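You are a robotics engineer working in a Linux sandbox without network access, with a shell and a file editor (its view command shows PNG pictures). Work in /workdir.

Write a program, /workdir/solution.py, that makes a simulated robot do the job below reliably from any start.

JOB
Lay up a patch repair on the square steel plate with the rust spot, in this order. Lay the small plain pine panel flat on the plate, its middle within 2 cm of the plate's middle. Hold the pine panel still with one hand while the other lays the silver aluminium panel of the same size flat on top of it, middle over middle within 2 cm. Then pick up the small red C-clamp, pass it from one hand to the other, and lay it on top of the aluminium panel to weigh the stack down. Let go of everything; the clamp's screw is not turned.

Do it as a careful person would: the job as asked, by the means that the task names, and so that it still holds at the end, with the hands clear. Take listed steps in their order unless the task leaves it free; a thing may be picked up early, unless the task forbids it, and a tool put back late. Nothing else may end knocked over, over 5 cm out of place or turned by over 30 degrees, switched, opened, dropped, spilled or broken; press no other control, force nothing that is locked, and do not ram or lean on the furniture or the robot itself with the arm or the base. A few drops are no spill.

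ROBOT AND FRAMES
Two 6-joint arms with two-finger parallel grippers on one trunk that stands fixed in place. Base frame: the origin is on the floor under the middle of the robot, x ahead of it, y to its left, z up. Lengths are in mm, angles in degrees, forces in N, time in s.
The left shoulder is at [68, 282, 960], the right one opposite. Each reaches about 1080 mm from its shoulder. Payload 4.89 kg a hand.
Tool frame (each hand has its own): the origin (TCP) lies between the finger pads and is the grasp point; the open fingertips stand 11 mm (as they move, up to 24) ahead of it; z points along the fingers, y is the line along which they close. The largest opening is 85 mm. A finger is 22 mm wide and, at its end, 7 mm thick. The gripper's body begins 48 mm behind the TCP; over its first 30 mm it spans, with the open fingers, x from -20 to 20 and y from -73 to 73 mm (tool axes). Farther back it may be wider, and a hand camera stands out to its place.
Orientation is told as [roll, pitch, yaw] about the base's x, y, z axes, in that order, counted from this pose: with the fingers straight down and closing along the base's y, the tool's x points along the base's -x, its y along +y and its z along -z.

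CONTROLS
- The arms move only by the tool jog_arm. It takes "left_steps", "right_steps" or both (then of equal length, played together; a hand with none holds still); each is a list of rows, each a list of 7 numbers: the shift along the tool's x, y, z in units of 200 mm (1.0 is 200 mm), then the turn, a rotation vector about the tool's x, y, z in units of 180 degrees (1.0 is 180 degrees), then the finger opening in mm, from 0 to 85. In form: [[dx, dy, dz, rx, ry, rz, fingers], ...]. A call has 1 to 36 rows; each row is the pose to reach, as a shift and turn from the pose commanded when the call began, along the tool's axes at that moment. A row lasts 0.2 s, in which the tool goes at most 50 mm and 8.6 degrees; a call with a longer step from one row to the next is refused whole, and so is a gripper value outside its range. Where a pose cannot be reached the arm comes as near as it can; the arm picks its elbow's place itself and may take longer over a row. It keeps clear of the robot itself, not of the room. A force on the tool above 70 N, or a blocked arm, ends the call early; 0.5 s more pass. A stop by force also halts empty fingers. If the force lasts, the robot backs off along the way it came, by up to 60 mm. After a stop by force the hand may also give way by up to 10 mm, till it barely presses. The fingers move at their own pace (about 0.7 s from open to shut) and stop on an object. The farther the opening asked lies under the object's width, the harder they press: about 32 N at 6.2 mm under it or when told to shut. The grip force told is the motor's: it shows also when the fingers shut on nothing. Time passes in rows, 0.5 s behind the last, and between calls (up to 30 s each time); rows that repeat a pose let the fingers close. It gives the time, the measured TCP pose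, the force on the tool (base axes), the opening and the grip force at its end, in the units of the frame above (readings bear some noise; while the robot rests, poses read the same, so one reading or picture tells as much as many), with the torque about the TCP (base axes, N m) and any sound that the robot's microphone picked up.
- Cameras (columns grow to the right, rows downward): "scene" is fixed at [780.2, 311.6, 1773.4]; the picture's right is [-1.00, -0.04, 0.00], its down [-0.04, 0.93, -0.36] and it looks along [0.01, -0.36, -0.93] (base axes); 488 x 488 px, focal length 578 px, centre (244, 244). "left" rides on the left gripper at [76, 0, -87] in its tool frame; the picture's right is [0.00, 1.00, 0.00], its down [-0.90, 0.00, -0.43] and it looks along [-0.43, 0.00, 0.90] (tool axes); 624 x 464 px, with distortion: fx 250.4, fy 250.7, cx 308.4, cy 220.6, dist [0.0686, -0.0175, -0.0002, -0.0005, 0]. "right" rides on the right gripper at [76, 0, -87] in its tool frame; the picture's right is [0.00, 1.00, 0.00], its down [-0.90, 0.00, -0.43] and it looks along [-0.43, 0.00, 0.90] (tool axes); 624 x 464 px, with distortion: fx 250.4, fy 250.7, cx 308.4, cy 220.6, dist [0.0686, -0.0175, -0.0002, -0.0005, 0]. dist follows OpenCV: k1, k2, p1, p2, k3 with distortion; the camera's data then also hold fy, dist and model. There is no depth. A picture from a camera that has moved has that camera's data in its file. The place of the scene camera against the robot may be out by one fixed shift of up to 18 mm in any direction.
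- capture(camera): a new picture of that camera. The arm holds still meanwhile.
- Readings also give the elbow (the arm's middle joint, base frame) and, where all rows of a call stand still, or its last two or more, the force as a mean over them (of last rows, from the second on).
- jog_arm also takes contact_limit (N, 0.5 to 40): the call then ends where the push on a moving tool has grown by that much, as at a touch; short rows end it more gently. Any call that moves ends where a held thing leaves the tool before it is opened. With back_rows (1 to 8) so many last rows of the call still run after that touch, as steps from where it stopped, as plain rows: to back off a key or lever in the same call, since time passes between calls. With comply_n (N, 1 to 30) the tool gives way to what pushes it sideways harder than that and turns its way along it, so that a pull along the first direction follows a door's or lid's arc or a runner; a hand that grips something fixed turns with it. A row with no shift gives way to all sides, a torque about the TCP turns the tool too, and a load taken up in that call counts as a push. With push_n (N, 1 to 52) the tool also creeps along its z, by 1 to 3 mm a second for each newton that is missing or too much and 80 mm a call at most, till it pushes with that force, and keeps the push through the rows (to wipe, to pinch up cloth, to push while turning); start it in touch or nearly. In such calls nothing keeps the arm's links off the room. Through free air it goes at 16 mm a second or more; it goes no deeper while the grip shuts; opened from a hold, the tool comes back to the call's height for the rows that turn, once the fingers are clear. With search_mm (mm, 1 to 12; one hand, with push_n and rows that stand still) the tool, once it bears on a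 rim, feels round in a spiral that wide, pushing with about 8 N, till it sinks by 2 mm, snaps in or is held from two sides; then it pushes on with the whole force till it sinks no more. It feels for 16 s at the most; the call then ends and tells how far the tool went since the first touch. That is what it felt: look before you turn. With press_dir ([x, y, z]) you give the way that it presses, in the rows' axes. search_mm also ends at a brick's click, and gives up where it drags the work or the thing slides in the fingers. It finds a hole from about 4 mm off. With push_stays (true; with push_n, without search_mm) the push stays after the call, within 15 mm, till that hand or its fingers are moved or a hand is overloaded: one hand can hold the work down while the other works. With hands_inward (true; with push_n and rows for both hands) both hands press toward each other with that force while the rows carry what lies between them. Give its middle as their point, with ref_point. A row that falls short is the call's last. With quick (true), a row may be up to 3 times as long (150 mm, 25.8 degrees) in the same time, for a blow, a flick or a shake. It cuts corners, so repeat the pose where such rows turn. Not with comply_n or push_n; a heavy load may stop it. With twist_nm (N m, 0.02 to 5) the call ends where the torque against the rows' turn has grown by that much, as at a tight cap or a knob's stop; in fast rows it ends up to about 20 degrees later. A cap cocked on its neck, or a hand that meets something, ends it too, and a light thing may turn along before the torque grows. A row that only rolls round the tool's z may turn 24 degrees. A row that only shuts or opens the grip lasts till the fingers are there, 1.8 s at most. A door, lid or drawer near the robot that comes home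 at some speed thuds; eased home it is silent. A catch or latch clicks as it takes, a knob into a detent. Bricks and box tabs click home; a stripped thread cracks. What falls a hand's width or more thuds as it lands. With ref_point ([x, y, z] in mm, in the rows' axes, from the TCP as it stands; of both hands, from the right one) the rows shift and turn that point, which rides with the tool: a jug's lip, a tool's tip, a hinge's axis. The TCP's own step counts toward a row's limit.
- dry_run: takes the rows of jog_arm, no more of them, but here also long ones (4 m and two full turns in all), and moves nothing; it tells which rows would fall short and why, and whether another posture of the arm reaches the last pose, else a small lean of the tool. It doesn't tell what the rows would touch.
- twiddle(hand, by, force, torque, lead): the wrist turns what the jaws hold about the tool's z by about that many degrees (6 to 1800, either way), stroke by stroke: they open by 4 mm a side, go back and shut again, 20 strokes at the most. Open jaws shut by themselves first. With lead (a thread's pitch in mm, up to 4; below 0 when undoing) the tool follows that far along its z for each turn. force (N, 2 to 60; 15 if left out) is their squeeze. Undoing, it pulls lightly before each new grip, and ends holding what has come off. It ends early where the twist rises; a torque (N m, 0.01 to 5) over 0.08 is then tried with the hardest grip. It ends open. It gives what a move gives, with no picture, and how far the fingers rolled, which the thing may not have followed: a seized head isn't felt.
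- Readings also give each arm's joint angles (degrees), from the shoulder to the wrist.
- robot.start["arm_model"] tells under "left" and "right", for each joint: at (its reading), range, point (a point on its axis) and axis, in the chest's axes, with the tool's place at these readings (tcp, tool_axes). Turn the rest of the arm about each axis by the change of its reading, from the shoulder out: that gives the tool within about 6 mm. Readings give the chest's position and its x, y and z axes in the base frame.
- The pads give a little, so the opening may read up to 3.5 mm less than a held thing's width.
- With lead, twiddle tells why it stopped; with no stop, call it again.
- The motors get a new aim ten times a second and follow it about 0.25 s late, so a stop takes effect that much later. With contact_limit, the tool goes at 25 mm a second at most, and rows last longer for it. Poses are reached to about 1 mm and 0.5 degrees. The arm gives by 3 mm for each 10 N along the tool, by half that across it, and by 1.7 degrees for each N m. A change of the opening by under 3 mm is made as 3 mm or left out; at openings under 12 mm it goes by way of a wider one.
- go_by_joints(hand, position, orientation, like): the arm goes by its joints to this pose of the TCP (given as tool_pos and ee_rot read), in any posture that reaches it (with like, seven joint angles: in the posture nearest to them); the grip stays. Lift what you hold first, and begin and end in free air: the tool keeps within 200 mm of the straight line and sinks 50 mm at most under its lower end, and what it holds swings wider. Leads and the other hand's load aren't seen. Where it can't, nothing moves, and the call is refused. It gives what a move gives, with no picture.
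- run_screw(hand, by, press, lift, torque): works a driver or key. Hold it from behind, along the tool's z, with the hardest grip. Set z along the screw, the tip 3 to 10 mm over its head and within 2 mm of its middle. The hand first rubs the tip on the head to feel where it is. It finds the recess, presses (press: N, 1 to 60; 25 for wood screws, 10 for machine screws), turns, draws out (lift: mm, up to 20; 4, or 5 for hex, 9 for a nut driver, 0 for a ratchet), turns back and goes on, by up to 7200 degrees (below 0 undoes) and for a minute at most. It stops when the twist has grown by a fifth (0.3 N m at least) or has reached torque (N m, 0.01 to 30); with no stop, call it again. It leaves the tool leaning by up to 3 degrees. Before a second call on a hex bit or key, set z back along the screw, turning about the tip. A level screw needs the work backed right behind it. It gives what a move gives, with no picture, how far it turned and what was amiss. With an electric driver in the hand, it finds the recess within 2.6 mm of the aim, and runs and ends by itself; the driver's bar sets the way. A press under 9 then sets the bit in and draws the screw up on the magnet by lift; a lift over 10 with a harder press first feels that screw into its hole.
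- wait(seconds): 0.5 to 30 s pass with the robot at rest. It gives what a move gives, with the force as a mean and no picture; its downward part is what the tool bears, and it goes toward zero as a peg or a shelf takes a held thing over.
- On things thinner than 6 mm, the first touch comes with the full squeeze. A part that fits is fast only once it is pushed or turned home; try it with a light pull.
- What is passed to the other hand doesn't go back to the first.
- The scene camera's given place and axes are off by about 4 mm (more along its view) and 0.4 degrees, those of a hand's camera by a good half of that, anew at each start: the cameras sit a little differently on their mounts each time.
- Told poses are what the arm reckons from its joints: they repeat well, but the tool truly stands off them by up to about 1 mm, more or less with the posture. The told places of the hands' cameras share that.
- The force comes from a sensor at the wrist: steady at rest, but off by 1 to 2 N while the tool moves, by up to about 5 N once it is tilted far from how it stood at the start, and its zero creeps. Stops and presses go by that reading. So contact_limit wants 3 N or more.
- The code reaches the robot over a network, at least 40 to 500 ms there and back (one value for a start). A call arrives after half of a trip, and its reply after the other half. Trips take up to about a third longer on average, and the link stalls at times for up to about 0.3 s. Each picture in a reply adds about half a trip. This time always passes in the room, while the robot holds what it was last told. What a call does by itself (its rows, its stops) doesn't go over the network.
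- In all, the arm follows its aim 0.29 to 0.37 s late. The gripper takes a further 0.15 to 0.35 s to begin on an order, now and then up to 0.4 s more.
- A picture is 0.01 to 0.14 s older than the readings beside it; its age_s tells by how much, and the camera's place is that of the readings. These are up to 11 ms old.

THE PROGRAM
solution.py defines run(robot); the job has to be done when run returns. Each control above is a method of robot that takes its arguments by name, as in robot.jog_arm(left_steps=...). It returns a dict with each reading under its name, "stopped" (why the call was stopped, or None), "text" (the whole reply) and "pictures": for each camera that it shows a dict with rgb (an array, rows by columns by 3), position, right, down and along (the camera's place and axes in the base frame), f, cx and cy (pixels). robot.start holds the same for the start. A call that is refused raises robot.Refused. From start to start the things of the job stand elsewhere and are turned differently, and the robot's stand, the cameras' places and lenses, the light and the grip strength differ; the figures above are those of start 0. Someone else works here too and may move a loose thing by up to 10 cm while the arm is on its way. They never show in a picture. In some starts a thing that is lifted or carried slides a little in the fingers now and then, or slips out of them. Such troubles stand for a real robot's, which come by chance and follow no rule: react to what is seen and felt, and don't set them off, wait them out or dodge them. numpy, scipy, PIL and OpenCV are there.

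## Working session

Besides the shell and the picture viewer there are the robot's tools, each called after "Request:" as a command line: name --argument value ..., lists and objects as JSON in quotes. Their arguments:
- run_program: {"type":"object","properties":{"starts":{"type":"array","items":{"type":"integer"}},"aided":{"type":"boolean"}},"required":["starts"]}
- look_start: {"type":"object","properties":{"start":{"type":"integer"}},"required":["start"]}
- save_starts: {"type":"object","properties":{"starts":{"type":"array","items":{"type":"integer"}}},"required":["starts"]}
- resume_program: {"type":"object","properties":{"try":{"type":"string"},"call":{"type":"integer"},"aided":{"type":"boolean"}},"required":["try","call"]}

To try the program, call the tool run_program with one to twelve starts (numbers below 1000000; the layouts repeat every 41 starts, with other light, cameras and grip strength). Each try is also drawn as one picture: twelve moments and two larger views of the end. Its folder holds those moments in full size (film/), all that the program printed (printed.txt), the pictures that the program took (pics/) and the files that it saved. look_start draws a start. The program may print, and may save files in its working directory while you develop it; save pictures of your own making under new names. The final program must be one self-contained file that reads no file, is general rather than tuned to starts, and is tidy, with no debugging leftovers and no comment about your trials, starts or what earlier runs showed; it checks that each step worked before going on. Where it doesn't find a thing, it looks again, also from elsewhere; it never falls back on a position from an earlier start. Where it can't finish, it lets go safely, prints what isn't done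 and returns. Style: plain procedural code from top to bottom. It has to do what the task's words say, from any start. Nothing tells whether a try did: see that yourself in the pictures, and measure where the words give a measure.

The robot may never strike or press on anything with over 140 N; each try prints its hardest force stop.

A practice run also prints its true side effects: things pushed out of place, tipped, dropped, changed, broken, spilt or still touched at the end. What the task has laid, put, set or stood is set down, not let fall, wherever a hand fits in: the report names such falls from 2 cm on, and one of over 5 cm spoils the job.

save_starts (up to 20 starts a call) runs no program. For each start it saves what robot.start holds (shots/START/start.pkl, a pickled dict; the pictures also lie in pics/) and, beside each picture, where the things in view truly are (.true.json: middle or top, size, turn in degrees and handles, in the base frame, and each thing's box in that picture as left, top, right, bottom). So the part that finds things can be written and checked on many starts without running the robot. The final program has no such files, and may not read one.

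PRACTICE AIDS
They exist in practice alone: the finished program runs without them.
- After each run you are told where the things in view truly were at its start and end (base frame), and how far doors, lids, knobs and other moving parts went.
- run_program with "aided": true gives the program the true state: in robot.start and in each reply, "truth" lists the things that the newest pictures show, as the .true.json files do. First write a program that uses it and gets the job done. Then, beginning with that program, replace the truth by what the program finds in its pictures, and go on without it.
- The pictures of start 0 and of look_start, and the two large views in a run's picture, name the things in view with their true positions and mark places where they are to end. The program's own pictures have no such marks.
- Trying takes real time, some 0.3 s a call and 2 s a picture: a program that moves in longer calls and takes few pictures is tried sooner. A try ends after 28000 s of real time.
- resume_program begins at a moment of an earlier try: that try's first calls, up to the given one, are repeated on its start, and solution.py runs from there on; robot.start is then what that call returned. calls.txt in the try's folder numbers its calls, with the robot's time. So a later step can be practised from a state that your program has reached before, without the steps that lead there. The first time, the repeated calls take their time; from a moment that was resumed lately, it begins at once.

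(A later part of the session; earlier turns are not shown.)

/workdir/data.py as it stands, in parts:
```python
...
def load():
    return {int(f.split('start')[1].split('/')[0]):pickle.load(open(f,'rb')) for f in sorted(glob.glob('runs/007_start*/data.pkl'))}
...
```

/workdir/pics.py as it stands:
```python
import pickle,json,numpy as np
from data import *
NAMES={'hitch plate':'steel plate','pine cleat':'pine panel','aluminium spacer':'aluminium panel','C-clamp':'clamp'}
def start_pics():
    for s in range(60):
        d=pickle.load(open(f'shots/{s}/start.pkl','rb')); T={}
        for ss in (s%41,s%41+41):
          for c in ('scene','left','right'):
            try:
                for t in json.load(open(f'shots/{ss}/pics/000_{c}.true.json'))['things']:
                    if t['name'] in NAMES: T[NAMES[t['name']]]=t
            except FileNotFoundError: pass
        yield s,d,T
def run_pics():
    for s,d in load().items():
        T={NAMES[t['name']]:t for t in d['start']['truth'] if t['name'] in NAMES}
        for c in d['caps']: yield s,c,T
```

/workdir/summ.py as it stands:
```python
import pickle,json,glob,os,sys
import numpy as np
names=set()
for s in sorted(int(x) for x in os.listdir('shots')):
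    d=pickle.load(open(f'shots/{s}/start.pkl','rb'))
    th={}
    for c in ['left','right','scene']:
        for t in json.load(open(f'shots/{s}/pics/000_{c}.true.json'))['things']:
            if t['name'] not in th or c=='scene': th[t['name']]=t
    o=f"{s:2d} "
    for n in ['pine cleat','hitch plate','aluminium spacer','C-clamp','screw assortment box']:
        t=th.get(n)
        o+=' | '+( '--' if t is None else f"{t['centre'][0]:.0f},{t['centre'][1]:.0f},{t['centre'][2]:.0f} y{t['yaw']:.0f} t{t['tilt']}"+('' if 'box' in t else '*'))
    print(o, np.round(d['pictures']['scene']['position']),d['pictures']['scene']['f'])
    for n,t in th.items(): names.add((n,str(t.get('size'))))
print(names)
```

View /workdir/start0/pics/000_scene.png

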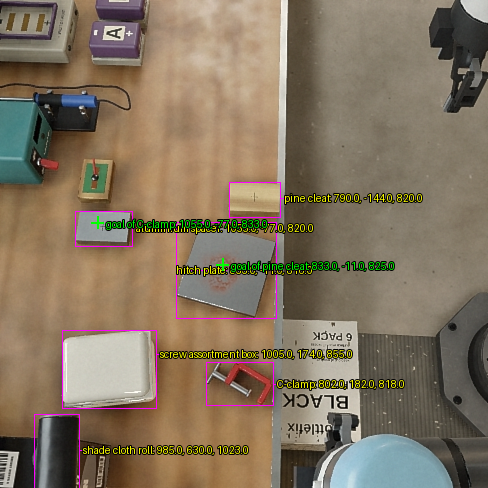

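```bash
cd /workdir && ls runs runs/007* | head -60; cat t_find.py; cat t_cal.py; cat t_stereo.py | head -40; python3 summ.py 2>/dev/null | head -45
```

```text
runs:
004_start2
005_start7
006_start6
007_start0
007_start11
007_start12
007_start15
007_start22
007_start26
007_start3
007_start34
007_start38
007_start40
007_start5
007_start50

runs/007_start0:
calls.txt
data.pkl
film
film.png
pics
printed.txt
solution.py

runs/007_start11:
calls.txt
data.pkl
film
film.png
pics
printed.txt
solution.py

runs/007_start12:
calls.txt
data.pkl
film
film.png
pics
printed.txt
solution.py

runs/007_start15:
calls.txt
data.pkl
film
film.png
pics
printed.txt
solution.py

runs/007_start22:
calls.txt
data.pkl
film
film.png
pics
printed.txt
exec(''.join(open('src/'+f).read() for f in ('a_head.py','b_cam.py','c_find.py')))
from pics import *
import time
D=load(); E=[]
def err(n,F,t):
    p={PLATE:90,CLAMP:360}.get(n,180)
    return np.r_[F[:2,3]-t['centre'][:2],(azimuth(F[:3,0])-t['yaw']+p/2)%p-p/2]
def mk(c,e):
    v=view_of(c['pic'],c['tool'][:3,:3]@e); g=gripper_balls(round(c['gap'])).copy(); g[:,:3]=apply(c['tool'],g[:,:3]); hide(v,g); return v
if __name__=='__main__':
  for s,d in D.items():
    T={NAMES[t['name']]:t for t in d['start']['truth'] if t['name'] in NAMES}; M={}
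    for h in SIDE:
        cs=[c for c in d['caps'] if c['hand']==h and c['tag']=='stereo']
        M[h]=mount_error([view_of(c['pic']) for c in cs],cs[0]['tool'],cs[0]['gap'])
    print(s,M)
    for c in d['caps']:
        if c['tag']=='stereo': continue
        n=NAMES[c['tag'].split(' ',1)[1]]; t=T[n]; v=mk(c,M[c['hand']]); t0=time.time()
        F,fit,sh=fit_pose(v,n,pose(np.array(t['centre'])+[2,-3,0],turn('z',t['yaw']+3)),8,6); e=err(n,F,t)
        F3,_,_=fit_pose(v,n,F,4,1,(0,1,2,2)); 
        E.append((c['tag'],*e,F3[2,3]-t['centre'][2],fit,sh,colour_share(v,n,F),time.time()-t0,*(inv(c['tool'])[:3,:3]@(F3[:3,3]-t['centre']))))
  np.set_printoptions(precision=2,suppress=True,linewidth=150)
  for tag in sorted({e[0] for e in E}):
    a=np.array([e[1:] for e in E if e[0]==tag]); print(tag); print(' mean',a.mean(0)); print(' std ',a.std(0)); print(' min ',a.min(0)); print(' max ',a.max(0))
from t_find import *
np.set_printoptions(precision=2,suppress=True,linewidth=170)
for s,d in D.items():
    st=d['start']; out=[]
    for h in SIDE:
        tool=pose(st[h+'_tool_pos'],turn('xyz',st[h+'_ee_rot'])@np.diag([-1.,1,-1])); v0=view_of(st['pictures'][h])
        e0=mount_error([v0],tool,85.2)
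        e1=mount_error([v0]+[view_of(c['pic']) for c in d['caps'] if c['hand']==h and c['tag']=='stereo'],tool,85.2)
        e2=mount_error([v0]+[view_of(c['pic']) for c in d['caps'] if c['hand']==h and 'look' in c['tag']],tool,85.2)
        out+=[e2,e0-e2,e1-e2]
    print(s,*out)
ims=[]
for s,st,T in start_pics():
  for h in SIDE:
    tool=pose(st[h+'_tool_pos'],turn('xyz',st[h+'_ee_rot'])@np.diag([-1.,1,-1]))
    e=mount_error([view_of(st['pictures'][h])],tool,st[h+'_finger_gap'])
    if norm(e)>6.5:
        v=view_of(st['pictures'][h],tool[:3,:3]@e); print(s,h,e)
        im=cv2.resize(v.rgb[235:375,150:470],None,fx=2,fy=2,interpolation=cv2.INTER_CUBIC); w=42.6; t=tip_length(85.2)
        for j in (-1,1):
            p=(project(v,apply(tool,np.array([(11,w,t),(-11,w,t),(-11,w,t-37),(11,w,t-37)])*[1,j,1]))-[150,235]+.5)*2-.5
            cv2.polylines(im,[np.round(p*16).astype(int)],True,(0,255,0),1,cv2.LINE_AA,4)
        ims.append(im)
save('b.png',ims,3)
exec(open('src/a_head.py').read()+open('src/b_cam.py').read())
from data import *
import sys,time
D=load(); ims=[]
for s in map(int,sys.argv[1:]):
    d=D[s]; c=d['caps']; P=[]
    for a,b in ((0,1),(3,2)):
        A,B=camera(c[a]['pic']),camera(c[b]['pic'])
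        g=gripper_balls(85).copy(); g[:,:3]=apply(c[a]['tool'],g[:,:3]); g[:,3]+=2
        t=time.time(); P.append(stereo_points(A,B,covered(A,g))); print(time.time()-t)
    P=np.vstack(P); H=np.zeros((150,300))-50
    i=((P[:,0]-600)/4).astype(int); j=((P[:,1]+600)/4).astype(int); k=(i>=0)&(i<150)&(j>=0)&(j<300)
    np.maximum.at(H,(i[k],j[k]),P[k,2]-810)
    im=cv2.applyColorMap(np.clip(H*2,0,255).astype(np.uint8),cv2.COLORMAP_TURBO)[:,:,::-1].copy(); im[H<-40]=0
    im=cv2.resize(im,None,fx=3,fy=3,interpolation=cv2.INTER_NEAREST)
    T={t['name']:t for x in c for t in x['truth']}
    for t in T.values():
        if t.get('size'):
            q=apply(pose(t['centre'],turn('z',t['yaw'])),np.array([(1,1,0),(1,-1,0),(-1,-1,0),(-1,1,0)])*t['size']/2)
            cv2.polylines(im,[((q[:,1::-1]+[600,-600])*.75).astype(int)],True,(255,255,255))
    ims.append(im)
save('a.png',ims,2)
 0  | 790,-144,820 y0 t0 | 833,-11,816 y166 t0 | 1055,-77,820 y0 t0 | 802,182,818 y62 t0 | 1005,174,855 y8 t0 [ 780.  312. 1773.] 577.9
 1  | 826,-146,820 y0 t0 | 831,3,816 y58 t0 | 929,-263,820 y0 t0 | 798,263,818 y-161 t0 | 955,174,855 y8 t0 [ 932.  -59. 1737.] 508.0
 2  | 808,-355,820 y0 t0 | 847,-11,816 y-147 t0 | 861,-153,820 y0 t0 | 744,254,818 y4 t0 | 955,174,855 y8 t0 [ 953.   48. 1767.] 408.6
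 3  | 780,-230,820 y0 t0 | 882,-80,816 y-167 t0 | 745,-339,820 y0 t0 | 734,43,818 y-16 t0 | 955,174,855 y8 t0 [ 880. -270. 1758.] 500.5
 4  | 799,-295,820 y0 t0 | 795,-57,816 y-82 t0 | 913,-272,820 y0 t0 | 772,257,818 y104 t0 | -- [ 915.  -38. 1771.] 475.1
 5  | 873,-198,820 y0 t0 | 1029,-84,816 y94 t0 | 743,-411,820 y0 t0 | 801,202,818 y0 t0 | 955,124,855 y8 t0 [1097.  -18. 1780.] 494.4
 6  | 848,-391,820 y0 t0 | 731,0,816 y-92 t0 | 684,-142,820 y0 t0 | 674,316,818 y29 t0 | 905,124,855 y8 t0 [ 887. -108. 1811.] 458.9
 7  | 766,-169,820 y0 t0 | 787,29,816 y110 t0 | 826,-387,820 y0 t0 | 806,264,818 y0 t0 | 955,224,855 y8 t0 [ 830.  -42. 1806.] 427.9
 8  | 954,-336,820 y0 t0 | 829,-10,816 y-37 t0 | 787,-293,820 y0 t0 | 792,293,818 y3 t0 | -- [ 899.  -85. 1808.] 412.5
 9  | 819,-231,820 y0 t0 | 753,10,816 y-102 t0 | 716,-341,820 y0 t0 | 668,321,818 y19 t0 | 905,224,855 y8 t0 [ 891. -186. 1763.] 424.0
10  | 944,-402,820 y0 t0 | 870,-87,816 y-178 t0 | 919,-202,820 y0 t0 | 804,157,818 y62 t0 | -- [ 808. -144. 1799.] 487.8
11  | 690,71,820 y0 t0 | 1024,33,816 y-30 t0 | 731,-255,820 y0 t0 | 701,249,818 y-151 t0 | 905,224,855 y8 t0 [ 972. -247. 1757.] 465.2
12  | 848,-470,820 y0 t0 | 789,-255,816 y26 t0 | 768,-393,820 y0 t0 | 728,88,818 y-56 t0 | 955,124,855 y8 t0 [ 727.  -34. 1809.] 468.9
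13  | 861,-192,820 y0 t0 | 832,-52,816 y108 t0 | 894,-304,820 y0 t0 | 771,290,818 y38 t0 | 955,224,855 y8 t0 [ 929.  229. 1731.] 460.0
14  | 694,-203,820 y0 t0 | 934,-6,816 y-66 t0 | 725,-363,820 y0 t0 | 744,267,818 y-16 t0 | 905,174,855 y8 t0 [ 816.  -45. 1826.] 444.5
15  | 674,-36,820 y0 t0 | 1014,-71,816 y115 t0 | 714,-317,820 y0 t0 | 849,-20,818 y-156 t0 | 905,124,855 y8 t0 [ 955. -127. 1780.] 470.9
16  | 812,-283,820 y0 t0 | 878,-58,816 y122 t0 | 823,-425,820 y0 t0 | 810,154,818 y32 t0 | -- [ 783.  -77. 1783.] 427.4
17  | 736,-150,820 y0 t0 | 1013,-2,816 y-64 t0 | 712,-261,820 y0 t0 | 741,-45,818 y-73 t0 | 905,174,855 y8 t0 [ 992.  -97. 1781.] 504.7
18  | 790,-263,820 y0 t0 | 912,-12,816 y-131 t0 | 873,-170,820 y0 t0 | 729,45,818 y-1 t0 | 955,174,855 y8 t0 [ 439. -169. 1698.] 558.4
19  | 798,-182,820 y0 t0 | 981,-76,816 y112 t0 | 771,-390,820 y0 t0 | 792,167,818 y-64 t0 | -- [ 997.   55. 1779.] 446.4
20  | 787,-411,820 y0 t0 | 853,-47,816 y-103 t0 | 875,-259,820 y0 t0 | 748,317,818 y-4 t0 | -- [ 680.   32. 1858.] 403.5
21  | 697,-247,820 y0 t0 | 1004,11,816 y110 t0 | 772,-419,820 y0 t0 | 804,3,818 y-71 t0 | 905,174,855 y8 t0 [ 855. -335. 1830.] 497.4
22  | 928,-247,820 y0 t0 | 769,0,816 y171 t0 | 812,-276,820 y0 t0 | 962,49,818 y51 t0 | -- [ 918.   28. 1749.] 489.3
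23  | 930,-329,820 y0 t0 | 868,-2,816 y44 t0 | 741,-271,820 y0 t0 | 792,237,818 y-102 t0 | 955,174,855 y8 t0 [ 796.  -64. 1804.] 391.1
24  | 943,-288,820 y0 t0 | 912,-100,816 y-178 t0 | 936,-442,820 y0 t0 | 734,-37,818 y-5 t0 | -- [ 800.  -78. 1771.] 405.0
25  | 786,-319,820 y0 t0 | 1005,8,816 y-172 t0 | 826,-170,820 y0 t0 | 746,259,818 y158 t0 | -- [ 573.   90. 1785.] 438.6
26  | 777,-447,820 y0 t0 | 973,-76,816 y-86 t0 | 831,-223,820 y0 t0 | 822,86,818 y-167 t0 | 955,124,855 y8 t0 [1094. -127. 1717.] 481.5
27  | 905,-371,820 y0 t0 | 879,-194,816 y54 t0 | 760,-28,820 y0 t0 | 755,148,818 y-113 t0 | -- [ 815.   78. 1762.] 552.0
28  | 854,-153,820 y0 t0 | 700,-21,816 y-10 t0 | 832,-276,820 y0 t0 | 779,299,818 y-92 t0 | 905,174,855 y8 t0 [ 958.    5. 1733.] 431.3
29  | 690,-119,820 y0 t0 | 783,27,816 y-159 t0 | 806,-176,820 y0 t0 | 686,339,818 y-142 t0 | 905,224,855 y8 t0 [ 721.   44. 1751.] 435.8
30  | 756,-251,820 y0 t0 | 765,-76,816 y-163 t0 | 926,-134,820 y0 t0 | 764,111,818 y-130 t0 | -- [ 838. -131. 1723.] 541.6
31  | 916,-189,820 y0 t0 | 834,-10,816 y87 t0 | 809,-280,820 y0 t0 | 858,288,818 y-86 t0 | 955,174,855 y8 t0 [ 825.  288. 1723.] 471.6
32  | 733,-236,820 y0 t0 | 1007,-47,816 y-164 t0 | 769,-95,820 y0 t0 | 820,116,818 y153 t0 | -- [ 973.  -73. 1736.] 477.0
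33  | 747,-192,820 y0 t0 | 916,-16,816 y-124 t0 | 814,-317,820 y0 t0 | 740,37,818 y-119 t0 | 955,174,855 y8 t0 [ 824. -192. 1718.] 539.2
34  | 766,-324,820 y0 t0 | 988,-13,816 y12 t0 | 721,-255,820 y0 t0 | 761,71,818 y-41 t0 | 905,174,855 y8 t0 [1023. -306. 1738.] 490.8
35  | 829,-341,820 y0 t0 | 868,-34,816 y5 t0 | 775,-154,820 y0 t0 | 760,300,818 y157 t0 | -- [ 850. -297. 1737.] 441.9
36  | 676,-308,820 y0 t0 | 966,-14,816 y146 t0 | 814,-175,820 y0 t0 | 701,6,818 y162 t0 | 905,174,855 y8 t0 [ 886. -231. 1786.] 515.7
37  | 802,-256,820 y0 t0 | 1013,-81,816 y79 t0 | 806,-129,820 y0 t0 | 798,100,818 y-14 t0 | 1005,124,855 y8 t0 [1053. -169. 1754.] 450.9
38  | 814,-338,820 y0 t0 | 848,20,816 y-48 t0 | 871,-409,820 y0 t0 | 785,363,818 y81 t0 | -- [ 840. -135. 1852.] 417.0
39  | 760,-398,820 y0 t0 | 739,-189,816 y-38 t0 | 877,-379,820 y0 t0 | 689,95,818 y-128 t0 | 905,124,855 y8 t0 [ 669. -234. 1807.] 456.3
40  | 790,-67,820 y0 t0 | 1029,-44,816 y-179 t0 | 856,-361,820 y0 t0 | 703,25,818 y-70 t0 | 905,124,855 y8 t0 [ 848. -157. 1786.] 513.8
41  | 790,-144,820 y0 t0 | 833,-11,816 y166 t0 | 1055,-77,820 y0 t0 | 802,182,818 y62 t0 | -- [ 931.  -40. 1765.] 443.8
42  | 826,-146,820 y0 t0 | 831,3,816 y58 t0 | 929,-263,820 y0 t0 | 798,263,818 y-161 t0 | -- [ 981.  204. 1740.] 441.0
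43  | 808,-355,820 y0 t0 | 847,-11,816 y-147 t0 | 861,-153,820 y0 t0 | 744,254,818 y4 t0 | -- [ 754.   26. 1803.] 471.0
44  | 780,-230,820 y0 t0 | 882,-80,816 y-167 t0 | 745,-339,820 y0 t0 | 734,43,818 y-16 t0 | -- [ 940. -254. 1712.] 611.3
```

```bash
cd /workdir && export OMP_NUM_THREADS=1; sed -i 's/^D=load(); E=\[\]/D=load(); E=[]; S.laid=[]/' t_find.py; (python3 t_find.py | tail -30) & (python3 t_search.py hand | tail -22); wait
```

```text
hover aluminium spacer
 mean [-0.34 -0.59  0.09 -0.51  0.85  1.    1.    0.08  0.09 -0.56  0.69]
 std  [1.75 1.01 0.16 0.5  0.03 0.   0.   0.   1.23 1.02 2.16]
 min  [-4.24 -2.69 -0.19 -1.12  0.79  1.    1.    0.07 -1.01 -2.7  -4.41]
 max  [1.42 0.64 0.38 0.62 0.89 1.   1.   0.08 2.89 0.64 2.19]
hover pine cleat
 mean [-0.11 -0.62  0.03 -0.59  0.82  1.    0.76  0.08 -0.1  -0.62  0.75]
 std  [1.16 0.98 0.18 1.25 0.05 0.   0.35 0.   1.3  0.93 2.16]
 min  [-2.6  -2.71 -0.38 -1.5   0.73  1.    0.05  0.07 -1.11 -2.59 -4.52]
 max  [1.17 0.49 0.19 2.5  0.88 1.   1.   0.08 2.84 0.49 2.31]
look C-clamp
 mean [-2.29  2.82 -0.13  3.83  0.65  1.    1.    0.05  2.93  2.22 -3.91]
 std  [1.1  1.33 0.47 2.59 0.03 0.   0.   0.   1.26 1.21 2.49]
 min  [-3.48 -0.78 -1.12 -1.75  0.56  1.    1.    0.04  0.03 -1.05 -7.62]
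 max  [-0.07  4.43  0.75  7.62  0.7   1.    1.    0.05  4.09  4.03  1.65]
look aluminium spacer
 mean [ 0.1  -0.68  0.02 -2.85  0.95  1.    1.    0.08 -0.3  -0.67  2.58]
 std  [1.37 1.28 0.19 1.88 0.05 0.   0.   0.   1.45 1.07 2.51]
 min  [-3.49 -3.56 -0.38 -4.25  0.83  1.    1.    0.07 -1.48 -2.86 -3.92]
 max  [1.29 0.51 0.38 1.88 1.03 1.   1.   0.08 3.09 0.58 4.25]
look hitch plate
 mean [-0.22 -0.86  0.05 -0.52  0.64  0.96  1.    0.06  0.22 -0.82  0.36]
 std  [1.43 1.23 0.36 1.52 0.04 0.04 0.   0.   1.25 1.15 2.18]
 min  [-3.99 -3.2  -0.56 -2.38  0.53  0.89  1.    0.05 -1.   -3.01 -4.49]
 max  [1.41 0.44 0.56 3.62 0.71 1.   1.   0.06 3.1  0.51 2.37]
look pine cleat
 mean [ 0.28 -0.58 -0.03 -0.61  0.93  1.    1.    0.08 -0.25 -0.59  0.65]
 std  [1.09 1.23 0.2  2.13 0.04 0.   0.   0.   1.38 1.06 2.14]
 min  [-2.12 -3.08 -0.38 -2.25  0.85  1.    1.    0.07 -1.75 -2.64 -4.38]
 max  [1.77 0.64 0.19 4.38 0.99 1.   1.   0.08 2.85 0.56 2.25]
('look', 34, 5) aluminium panel q 0.93 bad 0.56 vis 0.88 [-15.6  -1.4   0.6]
('look', 34, 6) aluminium panel q 0.92 bad 0.55 vis 1.00 [-22.   -0.8  -0.3]
('ster', 38, 0) aluminium panel q 0.00 bad 0.51 vis 0.00 [-19.8 389.7  42.8]
('look', 38, 6) pine panel q 0.93 bad 0.51 vis 0.71 [ 269.  -278.4  -85.5]
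('look', 38, 6) aluminium panel q 0.97 bad 0.58 vis 1.00 [292.3 155.1  -0.8]
('look', 38, 9) aluminium panel q 0.00 bad 0.53 vis 0.00 [ -9.9 485.7 -47.3]
('look', 40, 6) pine panel q 0.00 bad 0.60 vis 0.00 [ 355.8 -358.9    0.6]
('look', 40, 9) steel plate q 0.00 bad 0.40 vis 1.00 [-17.1   0.6  -0.7]
('ster', 5, 0) aluminium panel q 0.00 bad 0.53 vis 0.00 [250.8 370.3   3.1]
('look', 5, 6) aluminium panel q 0.83 bad 0.65 vis 1.00 [-69.3 187.3 -89.7]
('look', 5, 9) aluminium panel q 0.00 bad 0.51 vis 0.00 [236.3 317.6 -87.7]
('look', 50, 5) pine panel q 0.99 bad 0.55 vis 1.00 [323.2 -92.5  -0.3]
('look', 50, 5) aluminium panel q 0.00 bad 0.56 vis 0.00 [ 71.9 311.2  78.2]
('look', 50, 6) aluminium panel q 0.98 bad 0.55 vis 1.00 [-90.7 130.8  89.2]
('ster', 'pine panel') 13 of 14 good q [ 0.  60.4 75.5] bad [44.9 54.8 58.1] dt 0.80 err [0.1 0.5 0.2] [1.1 1.2 0.2]
('ster', 'steel plate') 23 of 23 good q [59.4 61.5 65.5] bad [21.  39.6 43.9] dt 0.37 err [-1.1  0.3 -0.2] [1.6 1.8 0.7]
('ster', 'aluminium panel') 13 of 13 good q [70.  77.4 89. ] bad [50.1 54.  59.5] dt 0.79 err [-0.1  0.3  0.1] [1.  1.  0.3]
('ster', 'clamp') 18 of 18 good q [52.5 56.3 63.1] bad [37.3 45.7 53.7] dt 1.18 err [ 0.3 -0.5  0.2] [2.1 1.9 1.3]
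('look', 'pine panel') 18 of 18 good q [81.4 84.  91.7] bad [41.5 50.7 60.3] dt 0.79 err [ 0.2 -0.1 -0.1] [0.5 0.8 0.2]
('look', 'steel plate') 23 of 24 good q [ 0.  59.5 64.9] bad [25.3 40.5 44.2] dt 0.38 err [-0.3 -0.4  0.1] [0.8 1.1 0.5]
('look', 'aluminium panel') 16 of 16 good q [80.9 85.1 93.8] bad [49.3 57.9 66.1] dt 0.79 err [ 0.3 -0.5  0.1] [0.7 1.  0.3]
('look', 'clamp') 18 of 18 good q [50.5 51.5 65.3] bad [27.9 38.8 42.6] dt 1.11 err [ 0.4  0.2 -0. ] [1.2 1.3 1.2]
```

```bash
cd /workdir && python3 - <<'E'
import json,glob,collections,numpy as np
R=collections.defaultdict(list)
for f in glob.glob('shots/*/pics/*.true.json'):
    for t in json.load(open(f))['things']:
        if 'centre' in t: R[t['name']].append(t['centre']+(t.get('size') or [0,0,0]))
print(t)
for n,a in R.items():
    a=np.array(a); print(n,len(a),a[:,:3].min(0),a[:,:3].max(0),a[0,3:])
import pickle
d=pickle.load(open('runs/007_start0/data.pkl','rb')); print(d['start']['truth'][:2]); print([k for k in d['start']])
P={h:np.array([pickle.load(open(f'shots/{s}/start.pkl','rb'))[h+'_tool_pos'] for s in range(60)]) for h in('left','right')}
for h,a in P.items(): print(h,a.min(0),a.max(0))
E
```

```text
{'name': 'pipe coupling', 'centre': [775.0, 380.0, 832.0], 'size': [44.0, 26.0, 30.0], 'yaw': -107.0, 'tilt': 90, 'foot_top_z': [810.0, 854.0], 'box': [462, 241, 504, 276]}
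pine cleat 180 [ 674. -470.  820.] [954.  71. 820.] [90. 56. 20.]
hitch plate 180 [ 700. -255.  816.] [1029.   33.  816.] [140. 140.  12.]
aluminium spacer 180 [ 684. -442.  820.] [1055.  -28.  820.] [90. 56. 20.]
C-clamp 180 [668. -45. 818.] [962. 363. 818.] [56. 95. 16.]
screw assortment box 108 [905. 124. 855.] [1005.  224.  855.] [130. 103.  90.]
pipe coupling 147 [775. 330. 832.] [875. 430. 832.] [44. 26. 30.]
shade cloth roll 18 [ 885.  580. 1023.] [ 985.  680. 1023.] [ 46. 740.  46.]
box 6 [1090.  320.  905.] [1090.  420.  905.] [170. 380. 190.]
drill battery A 24 [ 975. -520.  838.] [1025. -420.  838.] [ 68. 100.  56.]
drill battery B 6 [ 975. -615.  838.] [1025. -515.  838.] [ 68. 100.  56.]
terminal board 18 [ 980. -220.  824.] [1030. -120.  824.] [80. 56. 28.]
grinding wheel 6 [990. 481. 917.] [1040.  531.  917.] [0. 0. 0.]
soldering iron 9 [1095. -366.  860.] [1145. -316.  860.] [ 27. 205.  27.]
quench tray 3 [775. 735. 832.] [775. 735. 832.] [100. 180.  45.]
grey stone grinder switch 3 [905. 718. 843.] [905. 718. 843.] [0. 0. 0.]
window film roll 3 [1010.  680. 1041.] [1010.  680. 1041.] [ 81. 840.  81.]
soldering iron lead 3 [1084. -406.  818.] [1084. -406.  818.] [0. 0. 0.]
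soldering station switch 3 [1060. -234.  853.] [1060. -234.  853.] [0. 0. 0.]
battery cell 3 [ 950. -735.  840.] [ 950. -735.  840.] [32. 32. 60.]
[{'name': 'pine cleat', 'centre': [790.0, -144.0, 820.0], 'size': [90.0, 56.0, 20.0], 'yaw': 0.0, 'tilt': 0, 'foot_top_z': [810.0, 830.0]}, {'name': 'hitch plate', 'centre': [833.0, -11.0, 816.0], 'size': [140.0, 140.0, 12.0], 'yaw': 166.0, 'tilt': 0, 'foot_top_z': [810.0, 822.0]}]
['stopped', 'text', 't', 'left_tool_pos', 'left_ee_rot', 'left_force', 'left_wrist_torque', 'left_finger_gap', 'left_grasp_force', 'left_joint angles', 'left_elbow', 'right_tool_pos', 'right_ee_rot', 'right_force', 'right_wrist_torque', 'right_finger_gap', 'right_grasp_force', 'right_joint angles', 'right_elbow', 'chest position', 'chest axes', 'truth', 'pictures', 'arm_model']
left [ 523.6   28.7 1007.2] [ 698.1  396.4 1111. ]
right [ 363.  -662.4 1008.6] [ 703.4 -208.4 1115. ]
```

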